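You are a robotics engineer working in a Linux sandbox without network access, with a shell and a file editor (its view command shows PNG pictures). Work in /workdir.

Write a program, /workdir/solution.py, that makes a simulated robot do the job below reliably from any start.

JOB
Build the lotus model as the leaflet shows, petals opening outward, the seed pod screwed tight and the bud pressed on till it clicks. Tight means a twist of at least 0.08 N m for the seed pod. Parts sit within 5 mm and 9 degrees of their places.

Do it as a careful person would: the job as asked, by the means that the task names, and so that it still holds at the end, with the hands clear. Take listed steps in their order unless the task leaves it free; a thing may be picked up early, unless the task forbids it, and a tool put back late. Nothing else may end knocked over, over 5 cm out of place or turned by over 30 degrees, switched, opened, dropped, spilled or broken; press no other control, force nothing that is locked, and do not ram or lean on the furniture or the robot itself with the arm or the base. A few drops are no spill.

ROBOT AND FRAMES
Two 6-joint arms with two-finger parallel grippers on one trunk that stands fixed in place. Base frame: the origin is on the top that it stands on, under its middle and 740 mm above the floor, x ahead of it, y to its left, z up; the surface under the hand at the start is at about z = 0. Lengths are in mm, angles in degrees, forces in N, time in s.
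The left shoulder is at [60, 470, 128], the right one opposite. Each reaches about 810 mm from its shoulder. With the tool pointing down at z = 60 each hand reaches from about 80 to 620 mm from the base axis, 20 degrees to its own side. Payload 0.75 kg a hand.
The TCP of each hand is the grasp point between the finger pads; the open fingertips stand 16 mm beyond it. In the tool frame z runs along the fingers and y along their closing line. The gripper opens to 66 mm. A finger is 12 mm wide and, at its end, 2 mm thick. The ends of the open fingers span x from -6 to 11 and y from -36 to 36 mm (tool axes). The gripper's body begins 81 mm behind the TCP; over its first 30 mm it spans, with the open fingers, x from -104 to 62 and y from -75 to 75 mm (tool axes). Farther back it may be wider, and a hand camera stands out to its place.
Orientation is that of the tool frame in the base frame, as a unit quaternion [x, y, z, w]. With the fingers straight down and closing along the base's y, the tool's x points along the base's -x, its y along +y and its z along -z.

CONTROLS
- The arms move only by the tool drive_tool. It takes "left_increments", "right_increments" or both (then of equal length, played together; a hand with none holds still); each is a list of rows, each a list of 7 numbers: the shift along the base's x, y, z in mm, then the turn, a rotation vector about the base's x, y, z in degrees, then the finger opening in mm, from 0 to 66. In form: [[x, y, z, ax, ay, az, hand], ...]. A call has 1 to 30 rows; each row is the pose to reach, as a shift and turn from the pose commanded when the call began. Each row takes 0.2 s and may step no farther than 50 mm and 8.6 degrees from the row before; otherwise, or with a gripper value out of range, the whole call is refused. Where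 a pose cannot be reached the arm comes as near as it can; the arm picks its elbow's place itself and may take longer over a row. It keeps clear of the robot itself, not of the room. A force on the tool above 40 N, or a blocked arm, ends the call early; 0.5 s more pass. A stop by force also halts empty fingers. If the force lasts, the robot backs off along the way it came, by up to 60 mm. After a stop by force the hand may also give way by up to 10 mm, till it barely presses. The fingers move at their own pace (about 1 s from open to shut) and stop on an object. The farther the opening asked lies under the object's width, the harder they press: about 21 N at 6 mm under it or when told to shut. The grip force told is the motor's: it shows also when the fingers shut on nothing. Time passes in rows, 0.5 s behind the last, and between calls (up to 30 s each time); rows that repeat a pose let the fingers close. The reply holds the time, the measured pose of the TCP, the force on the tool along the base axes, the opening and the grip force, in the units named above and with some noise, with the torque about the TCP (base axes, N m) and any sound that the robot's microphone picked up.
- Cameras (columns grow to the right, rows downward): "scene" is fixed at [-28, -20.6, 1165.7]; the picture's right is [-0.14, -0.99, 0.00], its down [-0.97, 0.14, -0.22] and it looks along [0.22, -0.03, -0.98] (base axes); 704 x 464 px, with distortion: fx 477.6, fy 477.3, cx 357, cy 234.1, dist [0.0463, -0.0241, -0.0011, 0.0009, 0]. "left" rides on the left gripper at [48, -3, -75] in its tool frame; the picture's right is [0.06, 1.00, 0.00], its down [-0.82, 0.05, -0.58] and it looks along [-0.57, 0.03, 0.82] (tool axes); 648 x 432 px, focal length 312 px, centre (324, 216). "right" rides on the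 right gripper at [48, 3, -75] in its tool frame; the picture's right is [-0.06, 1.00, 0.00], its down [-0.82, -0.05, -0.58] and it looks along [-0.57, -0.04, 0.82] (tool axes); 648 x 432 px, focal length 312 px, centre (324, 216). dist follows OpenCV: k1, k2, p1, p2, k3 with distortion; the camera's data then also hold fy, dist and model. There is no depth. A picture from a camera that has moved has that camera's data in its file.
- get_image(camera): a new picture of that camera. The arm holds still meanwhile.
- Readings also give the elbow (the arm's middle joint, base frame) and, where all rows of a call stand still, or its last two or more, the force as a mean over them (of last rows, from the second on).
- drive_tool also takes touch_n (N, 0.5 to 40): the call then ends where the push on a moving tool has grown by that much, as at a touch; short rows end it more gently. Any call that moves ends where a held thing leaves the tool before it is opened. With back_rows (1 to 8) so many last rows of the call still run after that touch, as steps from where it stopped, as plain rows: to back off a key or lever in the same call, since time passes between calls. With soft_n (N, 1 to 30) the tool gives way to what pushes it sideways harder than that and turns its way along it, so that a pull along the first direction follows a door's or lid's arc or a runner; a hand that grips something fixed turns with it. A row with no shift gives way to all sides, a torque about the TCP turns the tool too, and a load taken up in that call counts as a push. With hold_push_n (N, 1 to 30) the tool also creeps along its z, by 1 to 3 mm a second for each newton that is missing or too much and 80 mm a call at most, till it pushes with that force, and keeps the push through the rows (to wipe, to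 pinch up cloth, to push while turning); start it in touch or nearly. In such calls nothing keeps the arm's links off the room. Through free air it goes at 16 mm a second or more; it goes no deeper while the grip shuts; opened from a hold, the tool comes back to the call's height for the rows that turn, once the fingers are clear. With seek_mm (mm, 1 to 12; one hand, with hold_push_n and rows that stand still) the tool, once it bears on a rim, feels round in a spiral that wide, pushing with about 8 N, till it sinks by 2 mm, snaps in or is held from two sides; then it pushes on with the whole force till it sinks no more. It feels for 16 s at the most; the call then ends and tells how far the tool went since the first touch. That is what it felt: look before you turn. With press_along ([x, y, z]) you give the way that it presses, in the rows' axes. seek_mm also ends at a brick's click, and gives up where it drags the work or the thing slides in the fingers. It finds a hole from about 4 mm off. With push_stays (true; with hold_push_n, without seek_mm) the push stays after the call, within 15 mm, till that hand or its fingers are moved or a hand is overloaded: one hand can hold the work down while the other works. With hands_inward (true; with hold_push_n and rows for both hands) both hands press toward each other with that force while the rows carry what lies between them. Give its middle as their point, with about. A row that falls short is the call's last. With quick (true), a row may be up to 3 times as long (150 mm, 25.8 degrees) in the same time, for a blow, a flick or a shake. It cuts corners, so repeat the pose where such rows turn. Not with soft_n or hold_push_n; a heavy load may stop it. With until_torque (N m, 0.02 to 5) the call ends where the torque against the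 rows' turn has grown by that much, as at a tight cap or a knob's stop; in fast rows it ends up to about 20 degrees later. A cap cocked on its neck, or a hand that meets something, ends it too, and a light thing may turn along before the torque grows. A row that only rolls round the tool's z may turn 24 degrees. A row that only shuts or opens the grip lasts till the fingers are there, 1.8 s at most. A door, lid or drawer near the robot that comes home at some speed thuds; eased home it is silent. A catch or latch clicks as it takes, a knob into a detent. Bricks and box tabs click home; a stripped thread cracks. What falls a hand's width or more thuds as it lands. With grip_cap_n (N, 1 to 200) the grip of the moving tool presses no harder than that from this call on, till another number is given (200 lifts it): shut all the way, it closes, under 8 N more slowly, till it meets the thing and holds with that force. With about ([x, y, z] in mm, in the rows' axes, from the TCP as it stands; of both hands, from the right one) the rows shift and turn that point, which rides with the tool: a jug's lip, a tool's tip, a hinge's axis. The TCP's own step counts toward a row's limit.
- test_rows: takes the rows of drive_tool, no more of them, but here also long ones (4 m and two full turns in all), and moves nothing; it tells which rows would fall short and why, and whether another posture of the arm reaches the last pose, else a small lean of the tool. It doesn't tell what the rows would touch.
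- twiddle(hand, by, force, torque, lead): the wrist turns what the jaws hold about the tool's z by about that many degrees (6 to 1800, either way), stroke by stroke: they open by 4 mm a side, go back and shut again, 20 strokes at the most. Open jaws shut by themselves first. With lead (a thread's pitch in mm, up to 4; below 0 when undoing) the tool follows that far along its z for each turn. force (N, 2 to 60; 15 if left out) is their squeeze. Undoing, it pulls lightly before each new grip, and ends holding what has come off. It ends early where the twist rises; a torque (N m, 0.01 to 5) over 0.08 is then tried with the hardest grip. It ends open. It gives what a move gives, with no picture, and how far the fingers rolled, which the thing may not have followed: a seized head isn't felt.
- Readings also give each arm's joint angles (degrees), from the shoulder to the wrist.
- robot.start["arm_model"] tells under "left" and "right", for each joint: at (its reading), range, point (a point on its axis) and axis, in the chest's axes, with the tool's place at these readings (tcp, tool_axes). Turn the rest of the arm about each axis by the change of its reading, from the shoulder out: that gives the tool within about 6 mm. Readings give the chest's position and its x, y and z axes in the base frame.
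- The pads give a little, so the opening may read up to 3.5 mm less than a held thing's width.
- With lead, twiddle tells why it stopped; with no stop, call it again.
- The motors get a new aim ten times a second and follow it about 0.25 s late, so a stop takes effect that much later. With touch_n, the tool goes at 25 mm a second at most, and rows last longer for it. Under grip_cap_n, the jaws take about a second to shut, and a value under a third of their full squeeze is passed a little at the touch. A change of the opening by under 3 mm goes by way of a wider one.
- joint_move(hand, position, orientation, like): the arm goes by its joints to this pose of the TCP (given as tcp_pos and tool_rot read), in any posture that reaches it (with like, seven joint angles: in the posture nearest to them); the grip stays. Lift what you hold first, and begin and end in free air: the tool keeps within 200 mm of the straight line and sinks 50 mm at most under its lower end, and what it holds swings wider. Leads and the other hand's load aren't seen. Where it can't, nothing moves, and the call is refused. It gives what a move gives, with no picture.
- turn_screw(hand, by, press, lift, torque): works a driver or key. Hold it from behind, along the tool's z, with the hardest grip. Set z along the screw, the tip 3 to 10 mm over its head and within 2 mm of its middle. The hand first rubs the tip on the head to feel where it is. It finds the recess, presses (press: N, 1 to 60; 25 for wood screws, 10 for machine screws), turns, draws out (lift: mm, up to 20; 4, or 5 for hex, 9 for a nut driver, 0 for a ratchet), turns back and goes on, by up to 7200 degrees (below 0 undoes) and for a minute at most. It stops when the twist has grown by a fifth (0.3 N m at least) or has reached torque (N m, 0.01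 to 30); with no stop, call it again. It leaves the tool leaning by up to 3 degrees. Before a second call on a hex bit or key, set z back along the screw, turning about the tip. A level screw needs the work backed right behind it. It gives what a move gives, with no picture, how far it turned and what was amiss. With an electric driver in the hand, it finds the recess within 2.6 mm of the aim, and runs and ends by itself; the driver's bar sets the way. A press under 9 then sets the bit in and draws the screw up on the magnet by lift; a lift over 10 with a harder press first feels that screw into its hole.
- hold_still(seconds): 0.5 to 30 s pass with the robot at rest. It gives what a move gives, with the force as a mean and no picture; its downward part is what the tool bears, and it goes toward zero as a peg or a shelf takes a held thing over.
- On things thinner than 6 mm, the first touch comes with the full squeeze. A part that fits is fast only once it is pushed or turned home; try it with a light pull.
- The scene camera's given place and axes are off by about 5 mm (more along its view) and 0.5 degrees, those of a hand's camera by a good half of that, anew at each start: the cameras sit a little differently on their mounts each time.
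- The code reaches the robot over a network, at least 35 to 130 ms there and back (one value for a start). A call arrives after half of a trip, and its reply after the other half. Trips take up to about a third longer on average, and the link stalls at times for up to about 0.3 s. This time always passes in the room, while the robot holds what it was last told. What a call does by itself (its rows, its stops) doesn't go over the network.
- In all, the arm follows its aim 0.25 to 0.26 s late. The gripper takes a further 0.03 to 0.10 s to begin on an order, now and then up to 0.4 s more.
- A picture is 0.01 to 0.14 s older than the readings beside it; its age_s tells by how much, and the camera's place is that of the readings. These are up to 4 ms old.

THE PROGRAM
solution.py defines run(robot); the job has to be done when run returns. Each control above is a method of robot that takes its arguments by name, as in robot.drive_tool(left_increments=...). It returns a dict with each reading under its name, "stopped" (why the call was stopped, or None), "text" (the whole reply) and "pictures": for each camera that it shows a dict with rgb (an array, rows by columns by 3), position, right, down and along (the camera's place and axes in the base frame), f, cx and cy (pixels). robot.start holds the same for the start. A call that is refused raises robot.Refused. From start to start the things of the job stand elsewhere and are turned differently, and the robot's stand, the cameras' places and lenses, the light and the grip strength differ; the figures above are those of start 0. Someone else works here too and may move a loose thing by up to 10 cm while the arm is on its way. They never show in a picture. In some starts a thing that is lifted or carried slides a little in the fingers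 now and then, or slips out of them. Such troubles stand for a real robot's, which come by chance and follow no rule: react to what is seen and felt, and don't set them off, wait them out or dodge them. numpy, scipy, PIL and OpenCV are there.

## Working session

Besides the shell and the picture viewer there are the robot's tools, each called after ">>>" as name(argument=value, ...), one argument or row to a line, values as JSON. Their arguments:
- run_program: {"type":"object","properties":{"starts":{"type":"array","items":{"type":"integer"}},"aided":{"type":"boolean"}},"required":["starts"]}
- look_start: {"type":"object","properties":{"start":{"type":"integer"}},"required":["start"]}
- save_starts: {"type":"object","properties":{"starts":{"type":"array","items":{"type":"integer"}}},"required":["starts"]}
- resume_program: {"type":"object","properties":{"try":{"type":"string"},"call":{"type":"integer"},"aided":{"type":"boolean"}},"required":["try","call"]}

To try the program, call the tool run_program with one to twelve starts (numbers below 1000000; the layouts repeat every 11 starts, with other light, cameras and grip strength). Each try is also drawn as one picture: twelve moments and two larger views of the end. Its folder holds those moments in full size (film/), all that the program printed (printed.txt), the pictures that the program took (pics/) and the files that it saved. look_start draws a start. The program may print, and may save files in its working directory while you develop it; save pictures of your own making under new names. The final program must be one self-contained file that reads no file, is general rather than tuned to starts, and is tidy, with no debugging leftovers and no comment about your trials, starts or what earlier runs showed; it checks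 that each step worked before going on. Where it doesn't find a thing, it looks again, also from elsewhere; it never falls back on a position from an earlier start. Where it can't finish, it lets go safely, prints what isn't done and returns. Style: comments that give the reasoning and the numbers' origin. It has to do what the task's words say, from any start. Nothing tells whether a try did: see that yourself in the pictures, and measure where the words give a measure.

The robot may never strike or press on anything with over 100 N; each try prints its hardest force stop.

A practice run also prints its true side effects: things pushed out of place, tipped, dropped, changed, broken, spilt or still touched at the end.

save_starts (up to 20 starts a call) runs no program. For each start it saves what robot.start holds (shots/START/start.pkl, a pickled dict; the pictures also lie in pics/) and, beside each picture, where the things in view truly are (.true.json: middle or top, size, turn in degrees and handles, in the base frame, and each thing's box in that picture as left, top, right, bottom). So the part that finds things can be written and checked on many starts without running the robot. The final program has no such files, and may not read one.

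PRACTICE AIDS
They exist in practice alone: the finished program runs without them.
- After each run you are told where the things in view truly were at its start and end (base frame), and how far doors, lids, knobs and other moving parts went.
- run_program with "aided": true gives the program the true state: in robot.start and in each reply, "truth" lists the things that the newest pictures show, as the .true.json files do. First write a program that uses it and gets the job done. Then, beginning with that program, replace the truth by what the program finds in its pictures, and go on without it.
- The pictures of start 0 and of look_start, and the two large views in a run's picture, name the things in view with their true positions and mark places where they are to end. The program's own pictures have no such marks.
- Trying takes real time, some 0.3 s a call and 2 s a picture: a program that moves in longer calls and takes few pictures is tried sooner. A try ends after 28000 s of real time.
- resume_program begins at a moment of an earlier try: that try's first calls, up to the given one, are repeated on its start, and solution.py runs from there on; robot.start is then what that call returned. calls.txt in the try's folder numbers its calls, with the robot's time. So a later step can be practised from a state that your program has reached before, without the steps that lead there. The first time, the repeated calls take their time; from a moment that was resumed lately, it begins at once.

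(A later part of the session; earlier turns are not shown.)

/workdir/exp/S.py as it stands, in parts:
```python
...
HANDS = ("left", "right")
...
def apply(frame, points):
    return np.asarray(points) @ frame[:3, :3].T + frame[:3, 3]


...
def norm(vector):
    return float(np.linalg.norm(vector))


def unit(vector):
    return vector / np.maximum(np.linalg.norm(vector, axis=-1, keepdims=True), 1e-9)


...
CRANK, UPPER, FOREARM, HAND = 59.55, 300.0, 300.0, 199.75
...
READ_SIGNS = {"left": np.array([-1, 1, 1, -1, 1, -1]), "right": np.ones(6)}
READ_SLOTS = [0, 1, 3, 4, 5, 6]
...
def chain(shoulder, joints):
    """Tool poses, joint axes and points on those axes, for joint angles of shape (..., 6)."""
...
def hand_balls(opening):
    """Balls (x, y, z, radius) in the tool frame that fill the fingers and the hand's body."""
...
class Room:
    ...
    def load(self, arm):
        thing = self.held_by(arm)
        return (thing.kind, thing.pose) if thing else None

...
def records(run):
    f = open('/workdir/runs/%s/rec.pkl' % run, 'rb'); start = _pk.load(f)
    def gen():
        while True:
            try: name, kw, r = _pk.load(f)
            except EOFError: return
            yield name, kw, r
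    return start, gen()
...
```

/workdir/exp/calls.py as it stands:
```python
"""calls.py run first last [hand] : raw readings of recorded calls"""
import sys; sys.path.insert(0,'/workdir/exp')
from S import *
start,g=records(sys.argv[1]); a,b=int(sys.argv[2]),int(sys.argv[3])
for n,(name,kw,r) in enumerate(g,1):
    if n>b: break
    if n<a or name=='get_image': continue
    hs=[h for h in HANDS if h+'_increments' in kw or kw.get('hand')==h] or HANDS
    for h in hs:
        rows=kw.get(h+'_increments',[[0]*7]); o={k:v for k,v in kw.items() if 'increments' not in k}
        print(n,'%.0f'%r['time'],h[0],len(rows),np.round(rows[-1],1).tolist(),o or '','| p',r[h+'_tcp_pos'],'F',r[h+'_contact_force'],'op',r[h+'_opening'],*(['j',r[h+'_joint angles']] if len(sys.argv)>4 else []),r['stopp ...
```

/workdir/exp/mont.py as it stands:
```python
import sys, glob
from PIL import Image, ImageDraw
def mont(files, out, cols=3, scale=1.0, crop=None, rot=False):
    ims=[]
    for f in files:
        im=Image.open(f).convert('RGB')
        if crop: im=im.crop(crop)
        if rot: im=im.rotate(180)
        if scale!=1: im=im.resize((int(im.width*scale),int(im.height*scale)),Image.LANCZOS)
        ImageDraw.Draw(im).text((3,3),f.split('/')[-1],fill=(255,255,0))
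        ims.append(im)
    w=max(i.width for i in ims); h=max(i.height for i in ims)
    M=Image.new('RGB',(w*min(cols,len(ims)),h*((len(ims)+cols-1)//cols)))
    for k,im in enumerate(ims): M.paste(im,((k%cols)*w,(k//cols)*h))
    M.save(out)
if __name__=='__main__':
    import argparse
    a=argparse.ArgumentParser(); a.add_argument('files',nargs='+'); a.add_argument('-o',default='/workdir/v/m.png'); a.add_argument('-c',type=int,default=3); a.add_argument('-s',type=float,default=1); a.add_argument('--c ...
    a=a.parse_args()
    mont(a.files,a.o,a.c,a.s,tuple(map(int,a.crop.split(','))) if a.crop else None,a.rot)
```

```bash
cd /workdir && awk '$1>=1235 && $1<=1345' runs/014_start36/log.txt | cut -c1-170 | sed 's/np.float64//g' | head -75; python3 exp/calls.py 014_start36 1250 1268 | sed 's/, /,/g'
```

```text
1235  2119   watch 0.84 0.54 foot=[ 0.99 -0.18 -1.36] held=[ 0.6  1.  -1.4  0.   0.5 -2.4] base=[ 0.  -0.2  0.2  0.5] shift=[-1.2 -1.  -0.2]
1235  2119   sits stalk 0.84 149 [ 0.99 -0.18 -1.36] [ 0.52 -0.15 -2.39]
1235  2119 plan left [ 138. -113.   28.] round 0 30 0 cost=0.29 brushed=0
1239  2129   sight bud [(0.67)] moved=[-0.2  0.6  0.7  0.2 -0.   0.9]
1241  2133   at grasp 0.66 [ 0.8  -0.44 -0.31 -0.04 -0.37  0.03]
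1243  2135   gripped round 0 30 0 opening=30.4 width=33.2
1245  2137   sight bud [(0.74)] moved=[-0.8 -0.   0.3  1.1  0.   1. ]
1245  2137 next left fit=0.03 relay=inf grasp=None at=None
1246  2140 lookout [ 34.24   4.82  87.92  40.3   74.52 -76.83] drag=[0. 0. 0.]
1250  2145   watch 0.81 0.70 foot=[ 1.38 -0.52 37.27] held=[-0.  -0.5  1.3 -0.3 -0.1  2.3] base=[-0.7  0.5 -0.5  0.3] shift=[ 0.1 -0.2 -0.2]
1250  2145   sight bud [(0.72), (0.69), (0.69), (0.69), (0.69), (0.69), (0.43), (0.29)] mo
1250  2145   watch 0.73 0.83 0.69 foot=[ 1.63 -0.28 37.44] held=[-0.  -0.  -0.   0.1  0.   0.1] base=[ 0.1 -0.2 -0.2 -0. ] shift=[ 0.1 -0.5  0.5]
1253  2150   sight bud [(0.72)] moved=[-0.3 -0.   0.  -0.2  0.  -0.5]
1253  2150   watch 0.72 0.82 0.69 foot=[ 0.22 -0.26 15.65] held=[-0.   0.   0.  -0.1  0.1 -0.1] base=[ 0.3  0.2 -0.  -0. ] shift=[-0.  -0.9  0.8]
1254  2152   peck 0 [0. 0.] felt=[ 0.69 -0.39  2.79]
1256  2152   sight bud [(0.7), (0.68), (0.67)] moved=[-0.2  0.   0.1 -0.2  0.2 -0.1]
1256  2152   watch 0.70 0.86 0.69 foot=[-0.08 -0.27  2.84] held=[ 0.   0.  -0.  -0.1 -0.  -0.1] base=[-0.3 -0.3 -0.1  0. ] shift=[-0.  -0.2  0.6]
1257  2154   pressing [-0.31 -0.24  1.19] 
1258  2155    reply drive_tool None {'heard': 'snap'}
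1258  2155   pressing [ 0.38  0.18 -0.03] snap
1259  2156   pressing [ 0.26  0.23 -0.05] snap
1260  2158   pressing [-0.24 -0.9   0.02] snap
1261  2159   pressing [ 0.29  0.51 -0.  ] snap
1262  2160   pressing [ 0.23  0.32 -0.13] snap
1263  2161   pressing [-1.15 -1.1  -0.09] snap
1264  2162   pressing [-1.42 -1.35 -0.25] snap
1265  2164   pressing [-0.75 -1.85 -0.5 ] snap
1268  2169 TROUBLE the bud did not click where=click_home:2039 < run:2086 < mount:2234 < build:2273
1272  2173 next left fit=0.03 relay=inf grasp=None at=None
1274  2178 lookout [ 58.32 -14.8  109.82   3.1   43.69  -2.33] drag=[0. 0. 0.]
1278  2182   watch 0.60 0.83 foot=[ 0.06  0.56 31.8 ] held=[-0.4 -0.   0.1 -0.  -0.3  0.1] base=[ 1.  -0.8  1.  -0.1] shift=[ 0.2  0.6 -0.5]
1278  2182   sight bud [(0.7), (0.67), (0.67), (0.68), (0.68), (0.68), (0.46), (0.34)] mov
1278  2182   watch 0.72 0.60 0.81 foot=[-0.47 -0.19 31.82] held=[-0.   0.   0.  -0.3  0.1 -0.4] base=[-0.5 -0.1 -0.3 -0. ] shift=[0.5 0.  0.3]
1281  2186   sight bud [(0.7), (0.67), (0.67)] moved=[-0.6 -0.2  0.1 -0.5  0.2 -0.7]
1281  2186   watch 0.70 0.73 0.82 foot=[-0.38 -0.39 14.79] held=[ 0.  -0.  -0.   0.1 -0.1  0.2] base=[-0.2  0.1 -0.2  0. ] shift=[ 0.9  0.7 -0.2]
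1282  2188   peck 0 [0. 0.] felt=[-0.21 -0.08  2.78]
1284  2188   sight bud [(0.68), (0.65), (0.66)] moved=[ 0.3  0.4 -0.3 -0.7 -0.1 -1. ]
1284  2188   watch 0.68 0.84 0.82 foot=[-0.06 -0.2   2.77] held=[-0.   0.   0.  -0.1  0.  -0.2] base=[ 0.2  0.2 -0.   0. ] shift=[0.4 0.5 0.1]
1285  2190   pressing [-0.26 -0.19 -0.53] 
1286  2192   pressing [-0.4  -0.72 -0.64] 
1287  2193   pressing [-0.53 -1.22 -0.62] 
1288  2194   pressing [-0.38 -1.31 -0.73] 
1289  2195   pressing [-0.28 -1.28 -0.83] 
1290  2196   pressing [-0.36 -1.31 -0.87] 
1291  2198   pressing [-0.38 -1.09 -0.9 ] 
1292  2199   pressing [-0.37  0.42 -0.98] 
1293  2200   pressing [ 0.06  1.05 -0.89] 
1296  2206 TROUBLE the bud did not click where=click_home:2039 < run:2086 < mount:2234 < build:2273
1300  2209 next left fit=0.03 relay=inf grasp=None at=None
1302  2213 lookout [ 58.25 -14.29 109.24   3.16  43.76  -2.42] drag=[0. 0. 0.]
1306  2218   watch 0.62 0.79 foot=[ 0.65  0.08 33.49] held=[ 0.3 -0.   0.1  0.   0.2 -0.1] base=[ 0.4  0.9  0.1 -0.6] shift=[ 0.2  0.1 -0.5]
1306  2218   sight bud [(0.7), (0.67), (0.67), (0.67), (0.67), (0.67), (0.47), (0.36)] mov
1306  2218   watch 0.70 0.61 0.80 foot=[-0.69 -0.57 34.44] held=[ 0.  0. -0.  0.  0.  0.] base=[-0.4 -0.2 -0.3  0. ] shift=[0.6 0.2 0. ]
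1309  2221   sight bud [(0.69), (0.66), (0.66)] moved=[-0.2 -0.   0.6 -0.4  0.2 -0.7]
1309  2221   watch 0.68 0.77 0.81 foot=[ 0.02 -0.1  12.52] held=[ 0.  0. -0. -0. -0. -0.] base=[ 0.1 -0.2 -0.2  0.2] shift=[ 0.7  0.7 -0. ]
1310  2224   peck 0 [0. 0.] felt=[-0.14 -0.31  3.43]
1312  2224   sight bud [(0.68), (0.65), (0.65)] moved=[-0.1  0.1 -0.3 -0.4 -0.2 -0.5]
1312  2224   watch 0.68 0.82 0.80 foot=[0.11 0.03 3.76] held=[-0.  -0.   0.  -0.  -0.  -0.2] base=[ 0.   0.1 -0.  -0. ] shift=[ 0.6  0.5 -0. ]
1313  2226   pressing [-0.18 -0.63  0.  ] 
1314  2227   pressing [-0.28 -0.91 -0.11] 
1315  2228   pressing [-1.54 -1.98 -0.46] 
1316  2230   pressing [-1.89 -1.59 -0.52] 
1317  2231   pressing [-1.56 -0.1  -0.52] 
1318  2232   pressing [-0.81  1.16 -0.37] 
1319  2233   pressing [ 0.06  1.17 -0.5 ] 
1320  2234   pressing [ 0.07 -0.37 -0.74] 
1321  2236   pressing [ 0.45 -1.32 -0.85] 
1324  2241 TROUBLE the bud did not click where=click_home:2039 < run:2086 < mount:2234 < build:2273
1345  2281 found; missing []
1345  2281 plan left [178. 280.  15.] round 0 60 0 cost=0.95 brushed=0
1251 2150 l 12 [-3.2,0.1,-14.2,-0.9,0.2,3.7,0.0]  | p [325.3,-25.2,195.5] F [8.0,-10.3,2.0] op 30.4   
1254 2152 l 6 [2.4,0.8,-11.9,-0.3,0.0,-0.5,0.0]  | p [325.8,-24.8,182.7] F [7.9,-11.0,1.8] op 30.4   
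1257 2154 l 4 [2.1,-0.8,-16.6,0.6,1.2,-0.4,0.0]  | p [325.7,-24.7,181.0] F [3.1,-4.8,3.6] op 30.4   
1258 2155 l 3 [0.2,0.2,-2.9,0.2,0.1,-0.4,0.0]  | p [326.1,-23.8,179.8] F [3.7,-4.5,4.4] op 30.4  snap 
1259 2156 l 3 [-0.3,-0.7,-3.0,0.5,-0.1,0.2,0.0]  | p [325.9,-23.9,179.8] F [-3.5,5.3,1.0] op 30.4   
1260 2158 l 3 [-0.1,-0.6,-3.0,0.4,0.1,0.2,0.0]  | p [326.0,-25.0,179.8] F [2.5,-2.9,7.6] op 30.4   
1261 2159 l 3 [-0.2,0.6,-2.9,0.5,0.1,-0.4,0.0]  | p [325.7,-23.9,179.8] F [-6.5,7.0,2.1] op 30.4   
1262 2160 l 3 [0.1,-0.6,-3.0,0.0,0.2,-0.1,0.0]  | p [325.7,-24.0,179.7] F [-2.9,4.0,6.4] op 30.4   
1263 2161 l 3 [0.1,-0.4,-3.0,-0.0,0.2,-0.0,0.0]  | p [325.3,-25.7,179.7] F [0.1,-0.7,8.7] op 30.4   
1264 2162 l 3 [0.5,1.2,-2.9,0.5,0.3,0.3,0.0]  | p [325.2,-25.9,179.6] F [-1.9,1.5,9.7] op 30.4   
1265 2164 l 3 [0.5,1.6,-2.9,0.6,0.2,0.2,0.0]  | p [326.1,-25.9,179.3] F [5.4,-7.0,16.3] op 30.4   
1266 2165 l 3 [-0.4,1.6,-2.8,0.7,0.1,-0.2,0.0]  | p [326.0,-25.3,179.4] F [-0.4,-0.1,14.8] op 30.4   
1267 2167 l 6 [0.2,-4.5,39.7,-3.5,-1.2,0.6,0.0]  | p [326.8,-24.7,188.8] F [-4.5,6.6,-4.2] op 30.4   
1268 2169 l 9 [-1.6,-0.6,13.9,1.0,0.3,-0.6,0.0]  | p [325.7,-24.9,210.1] F [-7.2,8.5,-3.3] op 30.4   
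```

```bash
cd /workdir && grep -h 'reply drive' runs/014_start23/log.txt runs/014_start29/log.txt runs/014_start38/log.txt | grep -v "heard\|until\|torque" | cut -c1-330 | head -8; cat > exp/k1.py <<'E'
import sys; sys.path.insert(0,'/workdir/exp')
from S import *
import glob,pickle
out=[]
for run in sorted(glob.glob('/workdir/runs/014_*'))+sorted(glob.glob('/workdir/runs/013_*')):
    run=run.split('/')[-1]; start,g=records(run)
    for n,(name,kw,r) in enumerate(g,1):
        if name!='drive_tool': continue
        for h in HANDS:
            if h+'_increments' in kw:
                bad=[(k,v) for k,v in r.items() if 'out of reach' in k and h in k]
                j=np.array(r[h+'_joint angles'])[READ_SLOTS]*READ_SIGNS[h]
                out.append((run,n,h,j,r[h+'_opening'],bad,r['stopped']))
pickle.dump(out,open('/tmp/k1.pkl','wb'))
for run,n,h,j,op,bad,st in out:
    if bad or (st and 'twist' not in st and 'torque' not in st):
        sh=np.array([60,470 if h=='left' else -470,128.]); T=chain(sh,j)[0]
        print(run[4:],n,h[0],j.round().astype(int).tolist(),(T[:3,3]-sh*[1,1,0]).round().astype(int).tolist(),round(op),[str(v)[:60] for k,v in bad],(st or '')[15:90])
E
python3 exp/k1.py
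```

```text
 475   872    reply drive_tool None {'left hand out of reach, approached as far as the arm can': "row 9 (row 9: the arm would meet the robot's body; short by 7.0 mm and 3.0 degrees)"}
 605  1089    reply drive_tool None {'left hand out of reach, approached as far as the arm can': "row 4 (row 4: the arm would meet the robot's body; short by 4.0 mm and 0.0 degrees)"}
 612  1101    reply drive_tool None {'left hand out of reach, approached as far as the arm can': "row 6 (row 6: the arm would meet the robot's body; short by 3.0 mm and 8.0 degrees)"}
 618  1110    reply drive_tool None {'left hand out of reach, approached as far as the arm can': "row 4 (row 4: the arm would meet the robot's body; short by 0.0 mm and 10.0 degrees)"}
 626  1122    reply drive_tool None {'left hand out of reach, approached as far as the arm can': "row 6 (row 6: the arm would meet the robot's body; short by 3.0 mm and 1.0 degrees)"}
 631  1128    reply drive_tool stopped in row 3 (left hand): the arm was blocked (hand on the robot's body); the commanded pose is now the measured one {'stopped in row 3 (left hand)': "the arm was blocked (hand on the robot's body); the commanded pose is now the measured one"}
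 636  1133    reply drive_tool None {'left hand out of reach, approached as far as the arm can': "row 2 (row 2: the arm would meet the robot's body; short by 4.0 mm and 7.0 degrees)"}
 641  1138    reply drive_tool None {'left hand out of reach, approached as far as the arm can': "row 1 (row 1: the arm would meet the robot's body; short by 4.0 mm and 2.0 degrees)"}
start23 475 l [-60, -21, 146, 14, 68, -122] [118, -109, 66] 62 ["row 9 (row 9: the arm would meet the robot's body; short by "] 
start23 605 l [18, -1, 146, -29, 67, -24] [157, -43, 27] 20 ["row 4 (row 4: the arm would meet the robot's body; short by "] 
start23 612 l [-5, -23, 148, -18, 68, 78] [139, -70, 67] 62 ["row 6 (row 6: the arm would meet the robot's body; short by "] 
start23 618 l [2, -19, 149, -24, 69, -6] [138, -70, 63] 62 ["row 4 (row 4: the arm would meet the robot's body; short by "] 
start23 626 l [5, -19, 149, -20, 64, 136] [151, -46, 52] 20 ["row 6 (row 6: the arm would meet the robot's body; short by "] 
start23 631 l [5, -19, 149, -18, 64, 136] [154, -43, 53] 62 [] 3 (left hand): the arm was blocked (hand on the robot's body); the commande
start23 636 l [5, -19, 149, -19, 63, 136] [153, -44, 52] 50 ["row 2 (row 2: the arm would meet the robot's body; short by "] 
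start23 641 l [5, -19, 149, -19, 63, 135] [152, -44, 52] 49 ["row 1 (row 1: the arm would meet the robot's body; short by "] 
start23 646 l [5, -20, 149, -18, 63, 137] [155, -40, 52] 62 ["row 3 (row 3: the arm would meet the robot's body; short by "] 3 (left hand): the arm was blocked (hand on the robot's body); the commande
start23 655 l [18, -1, 146, -29, 67, -24] [158, -43, 26] 20 ["row 4 (row 4: the arm would meet the robot's body; short by "] 
start23 662 l [8, -16, 147, -27, 72, 105] [147, -66, 68] 61 ["row 7 (row 7: the arm would meet the robot's body; short by "] 
start29 510 l [-23, -25, 150, -10, 59, 105] [139, -92, 59] 62 ["row 2 (row 2: the arm would meet the robot's body; short by "] 
start29 515 l [-24, -25, 150, -10, 59, 102] [136, -93, 57] 62 ["row 2 (row 2: the arm would meet the robot's body; short by "] 
start29 524 l [13, 0, 145, -28, 65, -25] [163, -48, 20] 20 [] 6 (left hand): the force on the tool passed its limit at 46 N (the readings
start29 534 l [-72, -2, 146, 31, 66, 30] [133, -110, 29] 62 ["row 4 (row 4: the arm would meet the robot's body; short by "] 
start29 540 l [-60, -9, 142, 18, 74, 53] [124, -101, 59] 50 ["row 4 (row 4: the arm would meet the robot's body; short by "] 
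start29 545 l [-59, -10, 142, 17, 74, 52] [122, -98, 58] 62 ["row 2 (row 2: the arm would meet the robot's body; short by "] 
start29 550 l [-59, -10, 142, 17, 74, 52] [122, -99, 59] 50 ["row 2 (row 2: the arm would meet the robot's body; short by "] 
start29 555 l [-58, -10, 142, 16, 73, 53] [123, -96, 59] 50 ["row 2 (row 2: the arm would meet the robot's body; short by "] 
start29 560 l [-56, -12, 142, 15, 73, 55] [124, -95, 60] 64 ["row 2 (row 2: the arm would meet the robot's body; short by "] 
start36 1789 l [-131, 7, 134, 35, 62, 37] [-75, -239, 21] 27 [] 2 (left hand): the force on the tool passed its limit at 41 N (the readings
start38 573 l [-24, 10, 144, 31, 78, -22] [143, 46, 31] 16 [] 2 (left hand): the force on the tool passed its limit at 43 N (the readings
start38 581 l [22, -24, 148, 4, 67, -39] [129, 67, 62] 22 ["row 4 (row 4: the arm would meet the robot's body; short by "] 
start38 1171 r [41, -12, 134, 20, 64, -98] [136, 201, 85] 0 [] 11 (right hand): the held thing left the tool; the commanded pose is now th
start38 1338 r [113, 16, 72, -55, 90, 90] [-24, 472, 300] 66 ["row 5 (row 5: the arm would meet the robot's body; short by "] 
start22 110 l [-77, 42, 48, -1, 77, 3] [125, -577, 117] 15 [] 2 (left hand): it sank and bears again, or is held from two sides; the comm
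start22 218 r [70, 5, 98, 5, 77, 127] [116, 361, 155] 30 [] 2 (right hand): it sank and bears again, or is held from two sides; the com
start22 291 r [33, -16, 142, 70, 53, -21] [156, 281, 144] 4 [] 2 (right hand): it sank and bears again, or is held from two sides; the com
start22 299 r [34, -14, 138, 65, 55, -18] [157, 287, 148] 4 [] 2 (right hand): it sank and bears again, or is held from two sides; the com
start22 307 r [31, -14, 142, 75, 56, -28] [165, 283, 146] 5 [] 2 (right hand): it sank and bears again, or is held from two sides; the com
start22 315 r [35, -15, 139, 66, 53, -20] [158, 287, 147] 4 [] 2 (right hand): it sank and bears again, or is held from two sides; the com
start22 323 r [33, -17, 145, 76, 50, -29] [157, 278, 141] 4 [] 2 (right hand): it sank and bears again, or is held from two sides; the com
start22 390 r [100, -27, 148, -58, 42, 6] [68, 280, 130] 4 [] 2 (right hand): it sank and bears again, or is held from two sides; the com
start22 398 r [102, -28, 155, -77, 40, 25] [70, 278, 128] 5 [] 2 (right hand): it sank and bears again, or is held from two sides; the com
start22 415 r [104, -23, 146, -56, 51, 11] [66, 272, 124] 5 [] 2 (right hand): it sank and bears again, or is held from two sides; the com
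start22 513 l [-75, 24, 74, -10, 58, 114] [114, -544, 154] 4 [] 2 (left hand): it sank and bears again, or is held from two sides; the comm
start25 110 l [-55, 27, 73, -3, 86, -55] [254, -387, 119] 15 [] 2 (left hand): it sank and bears again, or is held from two sides; the comm
start25 150 l [-56, 6, 109, -3, 38, 4] [246, -383, 122] 32 [] 2 (left hand): it sank and bears again, or is held from two sides; the comm
start25 158 l [-57, 5, 110, 0, 35, 0] [246, -385, 121] 32 [] 2 (left hand): it sank and bears again, or is held from two sides; the comm
start25 166 l [-58, 3, 114, 5, 28, -7] [245, -384, 121] 32 [] 2 (left hand): it sank and bears again, or is held from two sides; the comm
start25 174 l [-57, 5, 111, 1, 32, -3] [254, -384, 121] 32 [] 2 (left hand): it sank and bears again, or is held from two sides; the comm
start25 290 l [-55, -2, 137, 1, 51, 20] [138, -195, 18] 48 [] 1 (left hand): the force on the tool passed its limit at 40 N (the readings
start25 328 r [42, 34, 73, 56, 69, -10] [297, 481, 137] 4 [] 2 (right hand): it sank and bears again, or is held from two sides; the com
start25 336 r [41, 32, 76, 60, 67, -15] [301, 476, 147] 4 [] 2 (right hand): it sank and bears again, or is held from two sides; the com
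start25 344 r [42, 33, 75, 60, 67, -13] [303, 482, 142] 5 [] 2 (right hand): it sank and bears again, or is held from two sides; the com
start25 352 r [42, 32, 77, 60, 65, -14] [300, 480, 134] 4 [] 2 (right hand): it sank and bears again, or is held from two sides; the com
start25 360 r [42, 28, 85, 67, 58, -23] [297, 478, 144] 4 [] 2 (right hand): it sank and bears again, or is held from two sides; the com
start25 368 r [43, 31, 77, 58, 63, -13] [301, 484, 145] 5 [] 2 (right hand): it sank and bears again, or is held from two sides; the com
start25 376 r [44, 28, 82, 58, 57, -15] [299, 479, 147] 5 [] 2 (right hand): it sank and bears again, or is held from two sides; the com
start25 420 r [88, 30, 80, -55, 58, 14] [157, 547, 134] 4 [] 2 (right hand): it sank and bears again, or is held from two sides; the com
start25 428 r [88, 30, 76, -53, 59, 10] [157, 553, 143] 4 [] 2 (right hand): it sank and bears again, or is held from two sides; the com
start25 436 r [88, 29, 82, -57, 54, 17] [152, 549, 129] 4 [] 2 (right hand): it sank and bears again, or is held from two sides; the com
start25 444 r [89, 26, 88, -65, 50, 23] [151, 547, 136] 5 [] 2 (right hand): it sank and bears again, or is held from two sides; the com
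start25 452 r [87, 32, 88, -62, 46, 26] [155, 550, 69] 4 [] 2 (right hand): it sank and bears again, or is held from two sides; the com
start25 535 l [-60, -2, 112, 11, 47, 105] [230, -343, 147] 3 [] 2 (left hand): it sank and bears again, or is held from two sides; the comm
start27 91 l [-54, 31, 68, -10, 92, 132] [245, -394, 113] 15 [] 2 (left hand): it sank and bears again, or is held from two sides; the comm
start27 99 l [-54, 28, 73, -9, 88, 133] [243, -390, 113] 15 [] 2 (left hand): it sank and bears again, or is held from two sides; the comm
start27 115 l [-55, 25, 77, -7, 82, 129] [244, -391, 114] 15 [] 2 (left hand): it sank and bears again, or is held from two sides; the comm
start27 181 r [73, 29, 78, -30, 42, 40] [238, 547, 121] 31 [] 2 (right hand): it sank and bears again, or is held from two sides; the com
start27 316 r [85, 21, 94, -60, 41, 1] [164, 533, 143] 4 [] 2 (right hand): it sank and bears again, or is held from two sides; the com
start27 324 r [83, 18, 100, -68, 33, 6] [164, 526, 140] 4 [] 2 (right hand): it sank and bears again, or is held from two sides; the com
start27 379 r [50, 18, 97, 53, 47, 11] [234, 467, 130] 4 [] 2 (right hand): it sank and bears again, or is held from two sides; the com
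start27 387 r [50, 19, 97, 54, 47, 10] [241, 463, 127] 5 [] 2 (right hand): it sank and bears again, or is held from two sides; the com
start27 395 r [50, 17, 99, 55, 44, 9] [234, 465, 130] 4 [] 2 (right hand): it sank and bears again, or is held from two sides; the com
start27 463 l [-74, 19, 80, 25, 83, 19] [201, -409, 163] 4 [] 2 (left hand): it sank and bears again, or is held from two sides; the comm
start27 479 l [-70, 5, 101, 18, 53, 24] [202, -402, 160] 4 [] 2 (left hand): it sank and bears again, or is held from two sides; the comm
start27 487 l [-68, 1, 109, 17, 40, 25] [199, -401, 156] 3 [] 2 (left hand): it sank and bears again, or is held from two sides; the comm
start27 591 r [64, 26, 71, 6, 60, 91] [225, 514, 148] 3 [] 2 (right hand): it sank and bears again, or is held from two sides; the com
start27 661 r [81, 32, 65, -15, 66, 31] [139, 548, 122] 9 [] 2 (right hand): it sank and bears again, or is held from two sides; the com
```

```bash
cd /workdir && cat > exp/k2.py <<'E'
import sys; sys.path.insert(0,'/workdir/exp')
from S import *
import pickle
out=pickle.load(open('/tmp/k1.pkl','rb'))
def seg(p,a,b):
    t=np.clip((p-a)@(b-a)/((b-a)@(b-a)),0,1); return np.linalg.norm(p-a-t[:,None]*(b-a),axis=1)
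rows=[]
for run,n,h,j,op,bad,st in out:
    sh=np.array([0,0,128.]); T,ax,pts=chain(sh,j); w=pts[4]
    b=hand_balls(round(op)); c=apply(T,b[:,:3]); r=b[:,3]
    ahead=np.cross(ax[1],unit(pts[2]-sh)); bend=pts[2]-CRANK*unit(ahead+unit(pts[2]-sh)*CRANK/UPPER)
    axis=np.linspace(w,T[:3,3],21)
    f=[np.hypot(*w[:2]),w[2],norm(w-sh),(np.linalg.norm(c-sh,axis=1)-r).min(),(seg(c,sh*0,sh)-r).min(),(seg(c,sh,bend)-r).min(),seg(axis,sh*0,sh).min(),seg(axis,sh,bend).min()]
    fail=bool(bad) or bool(st and ('body' in st or 'force on' in st))
    rows.append((run[4:],n,fail,np.array(f),j,(st or '')[28:50],T[:3,3]))
print('wr wz |w-sh| ball-sh ball-col ball-upper axis-col axis-upper')
for r in rows:
    if r[2] and r[3][0]<200: print('FAIL',r[0],r[1],r[3].round().astype(int).tolist(),r[4].round().astype(int).tolist(),r[6][2].round(),r[5])
ok=[r for r in rows if not r[2]]
for k in (2,3,5):
    print('ok by',k)
    seen=set()
    for r in sorted(ok,key=lambda r:r[3][k]):
        key=(r[0],r[1]//12)
        if key in seen: continue
        seen.add(key); print('  ',r[0],r[1],r[3].round().astype(int).tolist(),r[4].round().astype(int).tolist(),r[6][2].round())
        if len(seen)>7: break
E
python3 exp/k2.py
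```

```text
wr wz |w-sh| ball-sh ball-col ball-upper axis-col axis-upper
FAIL start23 475 [195, 256, 233, 99, 99, 99, 160, 167] [-60, -21, 146, 14, 68, -122] 66.0 
FAIL start23 612 [184, 254, 223, 97, 97, 97, 156, 161] [-5, -23, 148, -18, 68, 78] 67.0 
FAIL start23 618 [189, 240, 219, 104, 103, 104, 154, 160] [2, -19, 149, -24, 69, -6] 63.0 
FAIL start23 626 [186, 238, 216, 88, 88, 88, 158, 165] [5, -19, 149, -20, 64, 136] 52.0 
FAIL start23 631 [188, 240, 219, 91, 91, 91, 160, 167] [5, -19, 149, -18, 64, 136] 53.0 : the arm was blocked 
FAIL start23 636 [187, 239, 218, 89, 89, 89, 159, 166] [5, -19, 149, -19, 63, 136] 52.0 
FAIL start23 641 [187, 239, 218, 89, 89, 89, 159, 166] [5, -19, 149, -19, 63, 135] 52.0 
FAIL start23 646 [188, 240, 219, 91, 91, 91, 160, 167] [5, -20, 149, -18, 63, 137] 52.0 : the arm was blocked 
FAIL start29 510 [174, 256, 216, 91, 91, 91, 167, 169] [-23, -25, 150, -10, 59, 105] 59.0 
FAIL start29 515 [174, 254, 215, 91, 91, 91, 165, 168] [-24, -25, 150, -10, 59, 102] 57.0 
FAIL start38 581 [182, 258, 224, 108, 108, 108, 145, 155] [22, -24, 148, 4, 67, -39] 62.0 
ok by 2
   start22 398 [152, 242, 190, 152, 152, 150, 190, 188] [102, -28, 155, -77, 40, 25] 128.0
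   start38 1062 [184, 198, 197, 159, 159, 156, 197, 194] [-88, -11, 153, 125, 24, -139] 82.0
   start36 398 [178, 221, 200, 105, 105, 105, 175, 177] [-22, -18, 153, -2, 46, -46] 21.0
   start36 395 [180, 220, 202, 106, 105, 106, 175, 177] [-22, -17, 152, -3, 46, -45] 20.0
   start25 389 [182, 221, 204, 107, 106, 107, 176, 179] [-24, -17, 152, -1, 47, -48] 21.0
   start29 630 [193, 219, 214, 131, 129, 131, 194, 194] [35, -14, 150, -4, 44, 9] 20.0
   start22 382 [163, 267, 214, 168, 168, 168, 214, 210] [99, -30, 150, -62, 39, 8] 137.0
   start22 385 [161, 269, 214, 166, 166, 166, 214, 210] [100, -30, 150, -60, 40, 8] 139.0
ok by 3
   start36 1340 [103, 346, 241, 82, 82, 82, 125, 125] [-126, -51, 144, 24, 91, -96] 164.0
   start23 627 [186, 238, 216, 88, 88, 88, 158, 165] [5, -19, 149, -20, 64, 136] 52.0
   start23 642 [187, 239, 218, 89, 89, 89, 159, 166] [5, -19, 149, -19, 63, 135] 52.0
   start29 511 [173, 256, 215, 91, 91, 91, 166, 168] [-23, -25, 150, -10, 59, 105] 59.0
   start29 516 [174, 254, 215, 91, 91, 91, 165, 168] [-24, -25, 150, -10, 59, 102] 57.0
   start23 648 [188, 241, 219, 92, 92, 92, 161, 168] [5, -20, 149, -18, 63, 138] 52.0
   start23 614 [183, 254, 222, 96, 96, 96, 156, 161] [-5, -23, 148, -18, 67, 78] 66.0
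   start23 476 [195, 256, 233, 99, 99, 99, 160, 167] [-60, -21, 146, 14, 68, -122] 66.0
ok by 5
   start36 1340 [103, 346, 241, 82, 82, 82, 125, 125] [-126, -51, 144, 24, 91, -96] 164.0
   start23 627 [186, 238, 216, 88, 88, 88, 158, 165] [5, -19, 149, -20, 64, 136] 52.0
   start23 642 [187, 239, 218, 89, 89, 89, 159, 166] [5, -19, 149, -19, 63, 135] 52.0
   start29 511 [173, 256, 215, 91, 91, 91, 166, 168] [-23, -25, 150, -10, 59, 105] 59.0
   start29 516 [174, 254, 215, 91, 91, 91, 165, 168] [-24, -25, 150, -10, 59, 102] 57.0
   start23 648 [188, 241, 219, 92, 92, 92, 161, 168] [5, -20, 149, -18, 63, 138] 52.0
   start23 614 [183, 254, 222, 96, 96, 96, 156, 161] [-5, -23, 148, -18, 67, 78] 66.0
   start23 476 [195, 256, 233, 99, 99, 99, 160, 167] [-60, -21, 146, 14, 68, -122] 66.0
```

```bash
cd /workdir && ls runs/014_start23/ runs/014_start23/film | head -40; ls runs/014_start23/dv | awk -F_ '$1>600' | head; ls runs/014_start29/dv | awk -F_ '$1>506 && $1<570' | head -8;  ls runs/014_start38/dv | awk -F_ '$1>565 && $1<590'
```

```text
runs/014_start23/:
calls.txt
ck
dv
film
film.png
log.txt
pics
printed.txt
rec.pkl
solution.py

runs/014_start23/film:
00_0s.png
01_42s.png
02_82s.png
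03_148s.png
04_212s.png
05_301s.png
06_376s.png
07_523s.png
08_719s.png
09_886s.png
10_1038s.png
11_1175s.png
0603_sight_large_l.jpg
0625_sight_large_l.jpg
0653_sight_large_l.jpg
0509_sight_large_l.jpg
0522_sight_large_l.jpg
0532_sight_large_l.jpg
0567_sight_large_l.jpg
0568_sight_large_l.jpg
0580_sight_large_l.jpg
0587_sight_large_l.jpg
```

```bash
cd /workdir && python3 exp/mont.py runs/014_start23/dv/0603_sight_large_l.jpg runs/014_start23/dv/0625_sight_large_l.jpg runs/014_start29/dv/0522_sight_large_l.jpg runs/014_start38/dv/0567_sight_large_l.jpg runs/014_start38/dv/0580_sight_large_l.jpg runs/014_start23/film/10_1038s.png -o v/a.jpg -c 3 -s 0.42
```

```text
Traceback (most recent call last):
  File "/workdir/exp/mont.py", line 20, in <module>
    mont(a.files,a.o,a.c,a.s,tuple(map(int,a.crop.split(','))) if a.crop else None,a.rot)
    ~~~~^^^^^^^^^^^^^^^^^^^^^^^^^^^^^^^^^^^^^^^^^^^^^^^^^^^^^^^^^^^^^^^^^^^^^^^^^^^^^^^^^
  File "/workdir/exp/mont.py", line 6, in mont
    im=Image.open(f).convert('RGB')
       ~~~~~~~~~~^^^
FileNotFoundError: [Errno 2] No such file or directory: 'runs/014_start38/dv/0567_sight_large_l.jpg'
```

View /workdir/v/a.jpg

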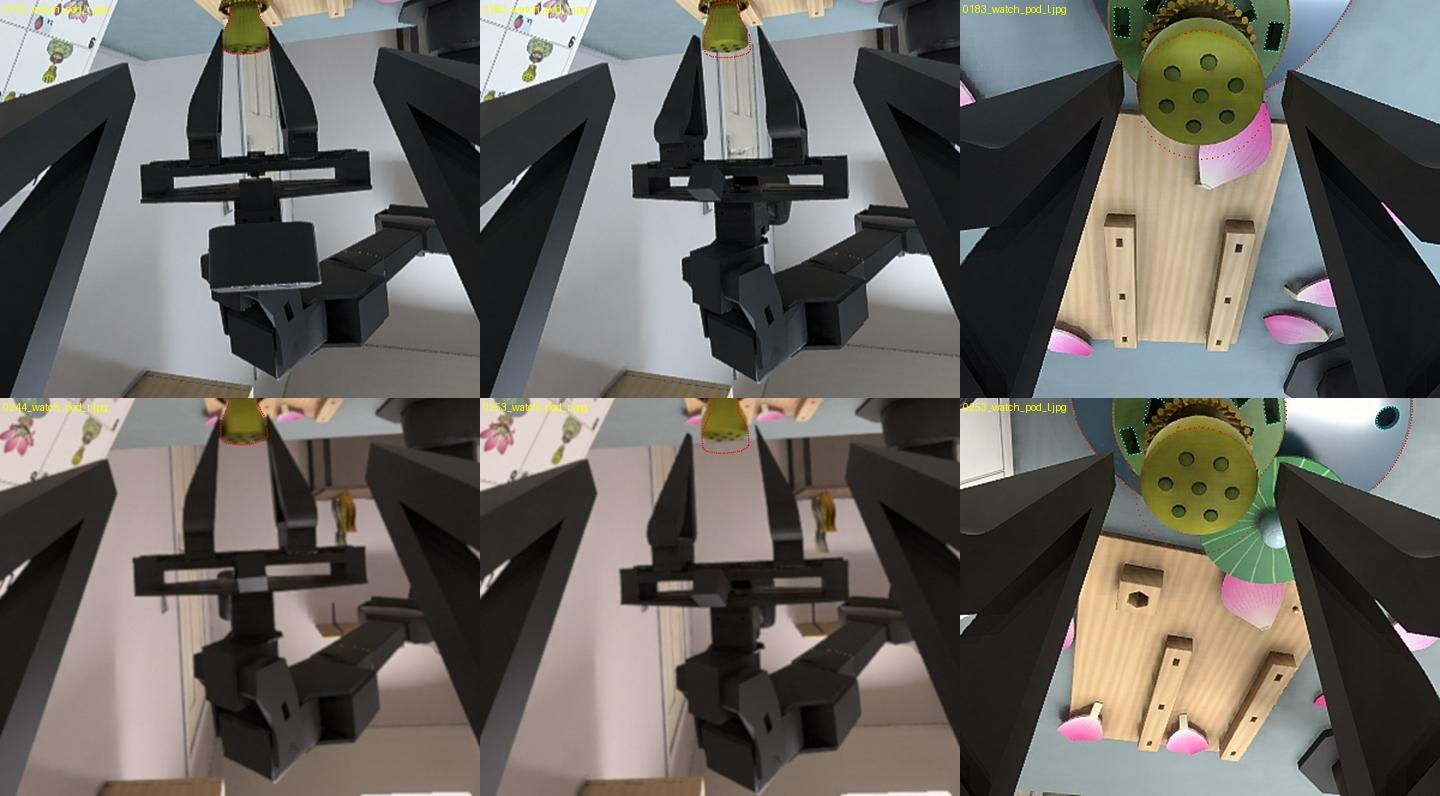

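```bash
cd /workdir && python3 exp/mont.py runs/014_start23/dv/0603_sight_large_l.jpg runs/014_start23/dv/0625_sight_large_l.jpg runs/014_start29/dv/0522_sight_large_l.jpg runs/014_start38/dv/0568_sight_large_l.jpg runs/014_start38/dv/0580_sight_large_l.jpg runs/014_start23/film/10_1038s.png -o v/a.jpg -c 3 -s 0.42; python3 exp/calls.py 014_start29 520 524 j| sed 's/, /,/g'; python3 exp/calls.py 014_start38 566 574 j| sed 's/, /,/g'
```

```text
520 960 l 14 [22.8,32.7,-0.9,11.3,24.8,92.4,50.0]  | p [215.4,409.4,53.8] F [-5.9,0.0,-1.5] op 50.4 j [2.7,-14.9,0.0,145.2,17.0,66.2,-31.6]   
521 963 l 14 [18.2,33.4,3.7,11.7,31.2,74.4,50.0]  | p [234.0,441.5,58.4] F [-6.3,-1.9,0.3] op 50.4 j [-15.5,-7.2,0.0,140.8,22.8,72.9,29.9]   
523 965 l 6 [-10.6,-12.3,-26.1,-3.1,2.5,-0.6,20.0]  | p [228.1,431.1,34.8] F [2.5,0.4,5.2] op 19.4 j [-15.0,-1.5,0.0,142.8,25.8,69.2,26.6]   
524 968 l 6 [-7.7,-13.1,-21.0,-0.0,-0.2,-0.2,20.0]  | p [222.6,421.4,19.8] F [-2.1,2.1,6.1] op 20.0 j [-13.1,0.1,0.0,145.3,27.8,64.6,24.6] stopped in row 6 (left hand): the force on the tool passed its limit at 46 N (the readings are from after the stop); the commanded pose is now the measured one  
566 1017 l 12 [-48.0,163.8,-127.9,47.7,3.4,64.7,50.0]  | p [319.4,344.7,105.6] F [7.6,-5.3,0.2] op 49.8 j [28.7,9.5,0.0,106.4,-4.2,91.2,-37.2]   
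567 1020 l 11 [-95.3,146.6,-51.1,43.1,-17.1,35.2,50.0]  | p [223.9,491.8,60.1] F [5.7,-4.3,-1.7] op 49.8 j [24.3,4.8,0.0,137.2,-26.0,84.4,19.2]   
569 1022 l 7 [-16.8,17.2,-12.2,4.5,5.8,-4.3,16.0]  | p [208.5,509.0,50.6] F [2.2,-1.0,3.6] op 15.6 j [25.1,7.6,0.0,141.4,-29.8,83.0,19.6]   
570 1024 l 6 [-7.3,10.4,-23.3,-0.4,0.3,0.2,16.0]  | p [203.0,516.1,31.4] F [-10.0,-9.2,36.7] op 15.6 j [24.1,10.3,0.0,143.7,-31.0,77.8,22.0]   
571 1025 l 2 [0.0,-0.0,-0.0,-0.1,0.4,-0.1,16.0]  | p [203.1,516.2,31.2] F [-8.3,-8.8,34.4] op 15.6 j [24.1,10.3,0.0,143.8,-31.0,77.7,22.1]   
572 1026 l 2 [0.0,0.4,-0.9,-0.0,0.2,-0.0,16.0]  | p [203.2,516.3,31.2] F [-10.2,-6.8,33.0] op 15.6 j [24.1,10.3,0.0,143.8,-31.1,77.6,22.2]   
573 1027 l 2 [-0.1,0.4,-0.9,-0.0,0.2,-0.0,16.0]  | p [203.3,516.3,31.4] F [-2.9,0.6,6.1] op 15.6 j [24.1,10.3,0.0,143.8,-31.1,77.7,22.3] stopped in row 2 (left hand): the force on the tool passed its limit at 43 N (the readings are from after the stop); the commanded pose is now the measured one  
574 1028 l 1 [0.0,0.0,0.0,0.0,0.0,0.0,16.0]  | p [203.3,516.2,31.5] F [-2.1,0.7,3.5] op 15.6 j [24.1,10.3,0.0,143.8,-31.1,77.7,22.4]   
```

View /workdir/v/a.jpg

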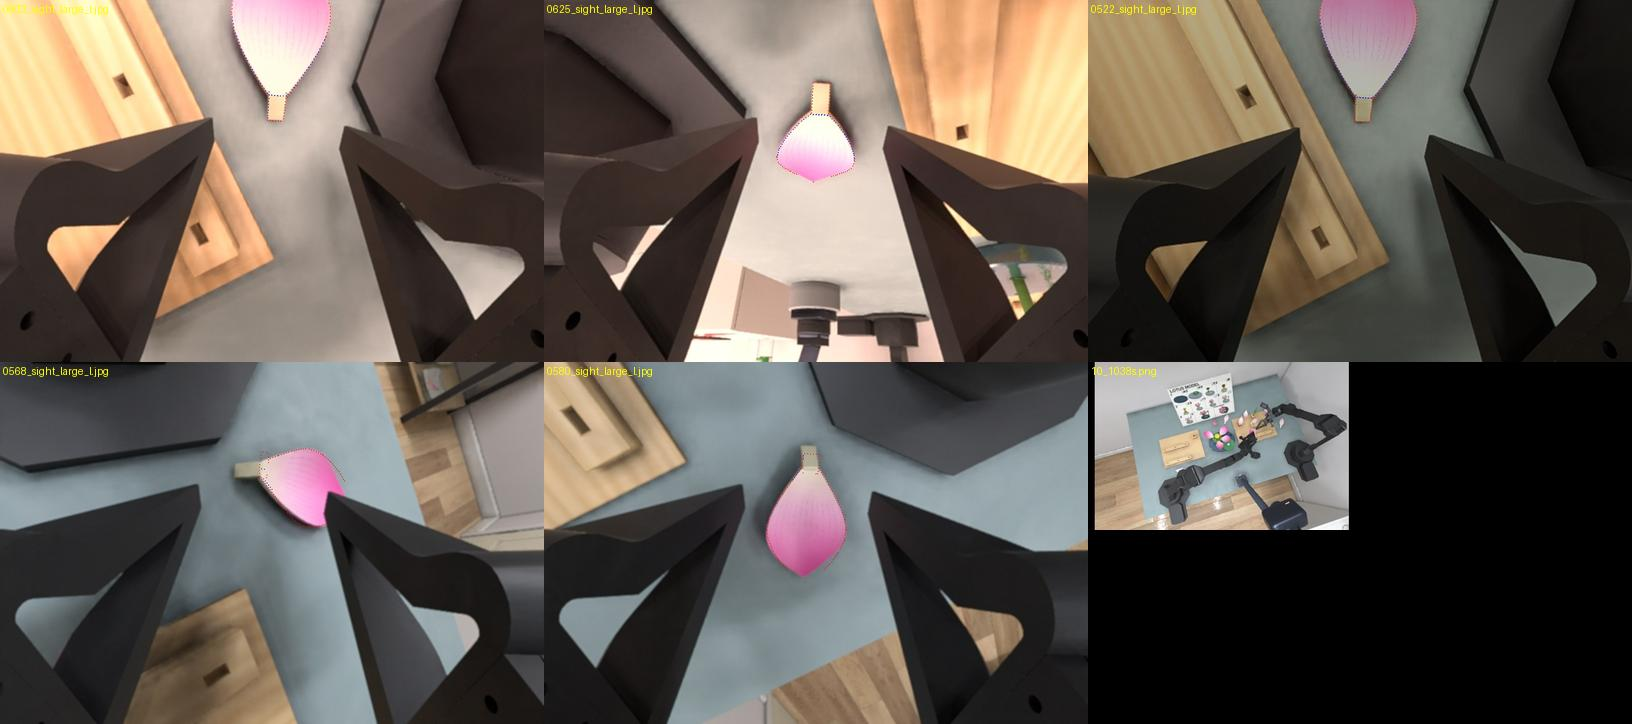

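```bash
cd /workdir && cat > exp/k3.py <<'E'
import sys; sys.path.insert(0,'/workdir/exp')
from S import *
for run,ns,h in (('014_start38',(569,570,571,572),'left'),('014_start36',(1788,1789),'left'),('014_start29',(523,524),'left')):
    start,g=records(run)
    for n,(name,kw,r) in enumerate(g,1):
        if n in ns and h+'_tcp_pos' in r:
            F=np.array(r[h+'_contact_force']); M=np.array(r[h+'_wrist_torque'])*1000; R=Rotation.from_quat(r[h+'_tool_rot']).as_matrix()
            p=np.cross(F,M)/(F@F); print(run,n,'F',F,'M',M,'line point (base, from tcp)',p.round(),'tool',(R.T@p).round(),'dir tool',(R.T@unit(F)).round(2), 'tcp', r[h+'_tcp_pos'])
        if n>max(ns): break
E
python3 exp/k3.py; grep -n "test_rows" -l exp/*.py runs/*/calls.txt | head
```

```text
014_start38 569 F [ 2.2 -1.   3.6] M [100. 120.  70.] line point (base, from tcp) [-27.  11.  19.] tool [34.  3.  8.] dir tool [ 0.15  0.54 -0.83] tcp [208.5, 509.0, 50.6]
014_start38 570 F [-10.   -9.2  36.7] M [-3340. -3840. -1970.] line point (base, from tcp) [104. -93.   5.] tool [ -83.   -6. -112.] dir tool [ 0.78  0.18 -0.59] tcp [203.0, 516.1, 31.4]
014_start38 571 F [-8.3 -8.8 34.4] M [-3090. -3560. -1720.] line point (base, from tcp) [103. -91.   2.] tool [ -85.   -6. -108.] dir tool [ 0.77  0.2  -0.61] tcp [203.1, 516.2, 31.2]
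014_start38 572 F [-10.2  -6.8  33. ] M [-2840. -3330. -1360.] line point (base, from tcp) [ 96. -87.  12.] tool [ -72.   -2. -108.] dir tool [ 0.81  0.19 -0.55] tcp [203.2, 516.3, 31.2]
014_start36 1788 F [-8.7 10.  32.4] M [ 590. -130.  160.] line point (base, from tcp) [ 5. 17. -4.] tool [ -1. -17.   4.] dir tool [ 0.29 -0.22 -0.93] tcp [-15.0, 231.9, 20.3]
014_start36 1789 F [-0.6 -1.9  3.7] M [ 10. 190. -50.] line point (base, from tcp) [-34.   0.  -5.] tool [-31.   7. -15.] dir tool [ 0.47  0.49 -0.74] tcp [-15.3, 230.7, 20.7]
014_start29 523 F [2.5 0.4 5.2] M [-60. 170. -90.] line point (base, from tcp) [-28.  -3.  13.] tool [22. 22. -1.] dir tool [ 0.3  -0.33 -0.89] tcp [228.1, 431.1, 34.8]
014_start29 524 F [-2.1  2.1  6.1] M [ 170. -390.   60.] line point (base, from tcp) [54. 25. 10.] tool [-35. -32. -38.] dir tool [ 0.46  0.41 -0.79] tcp [222.6, 421.4, 19.8]
```

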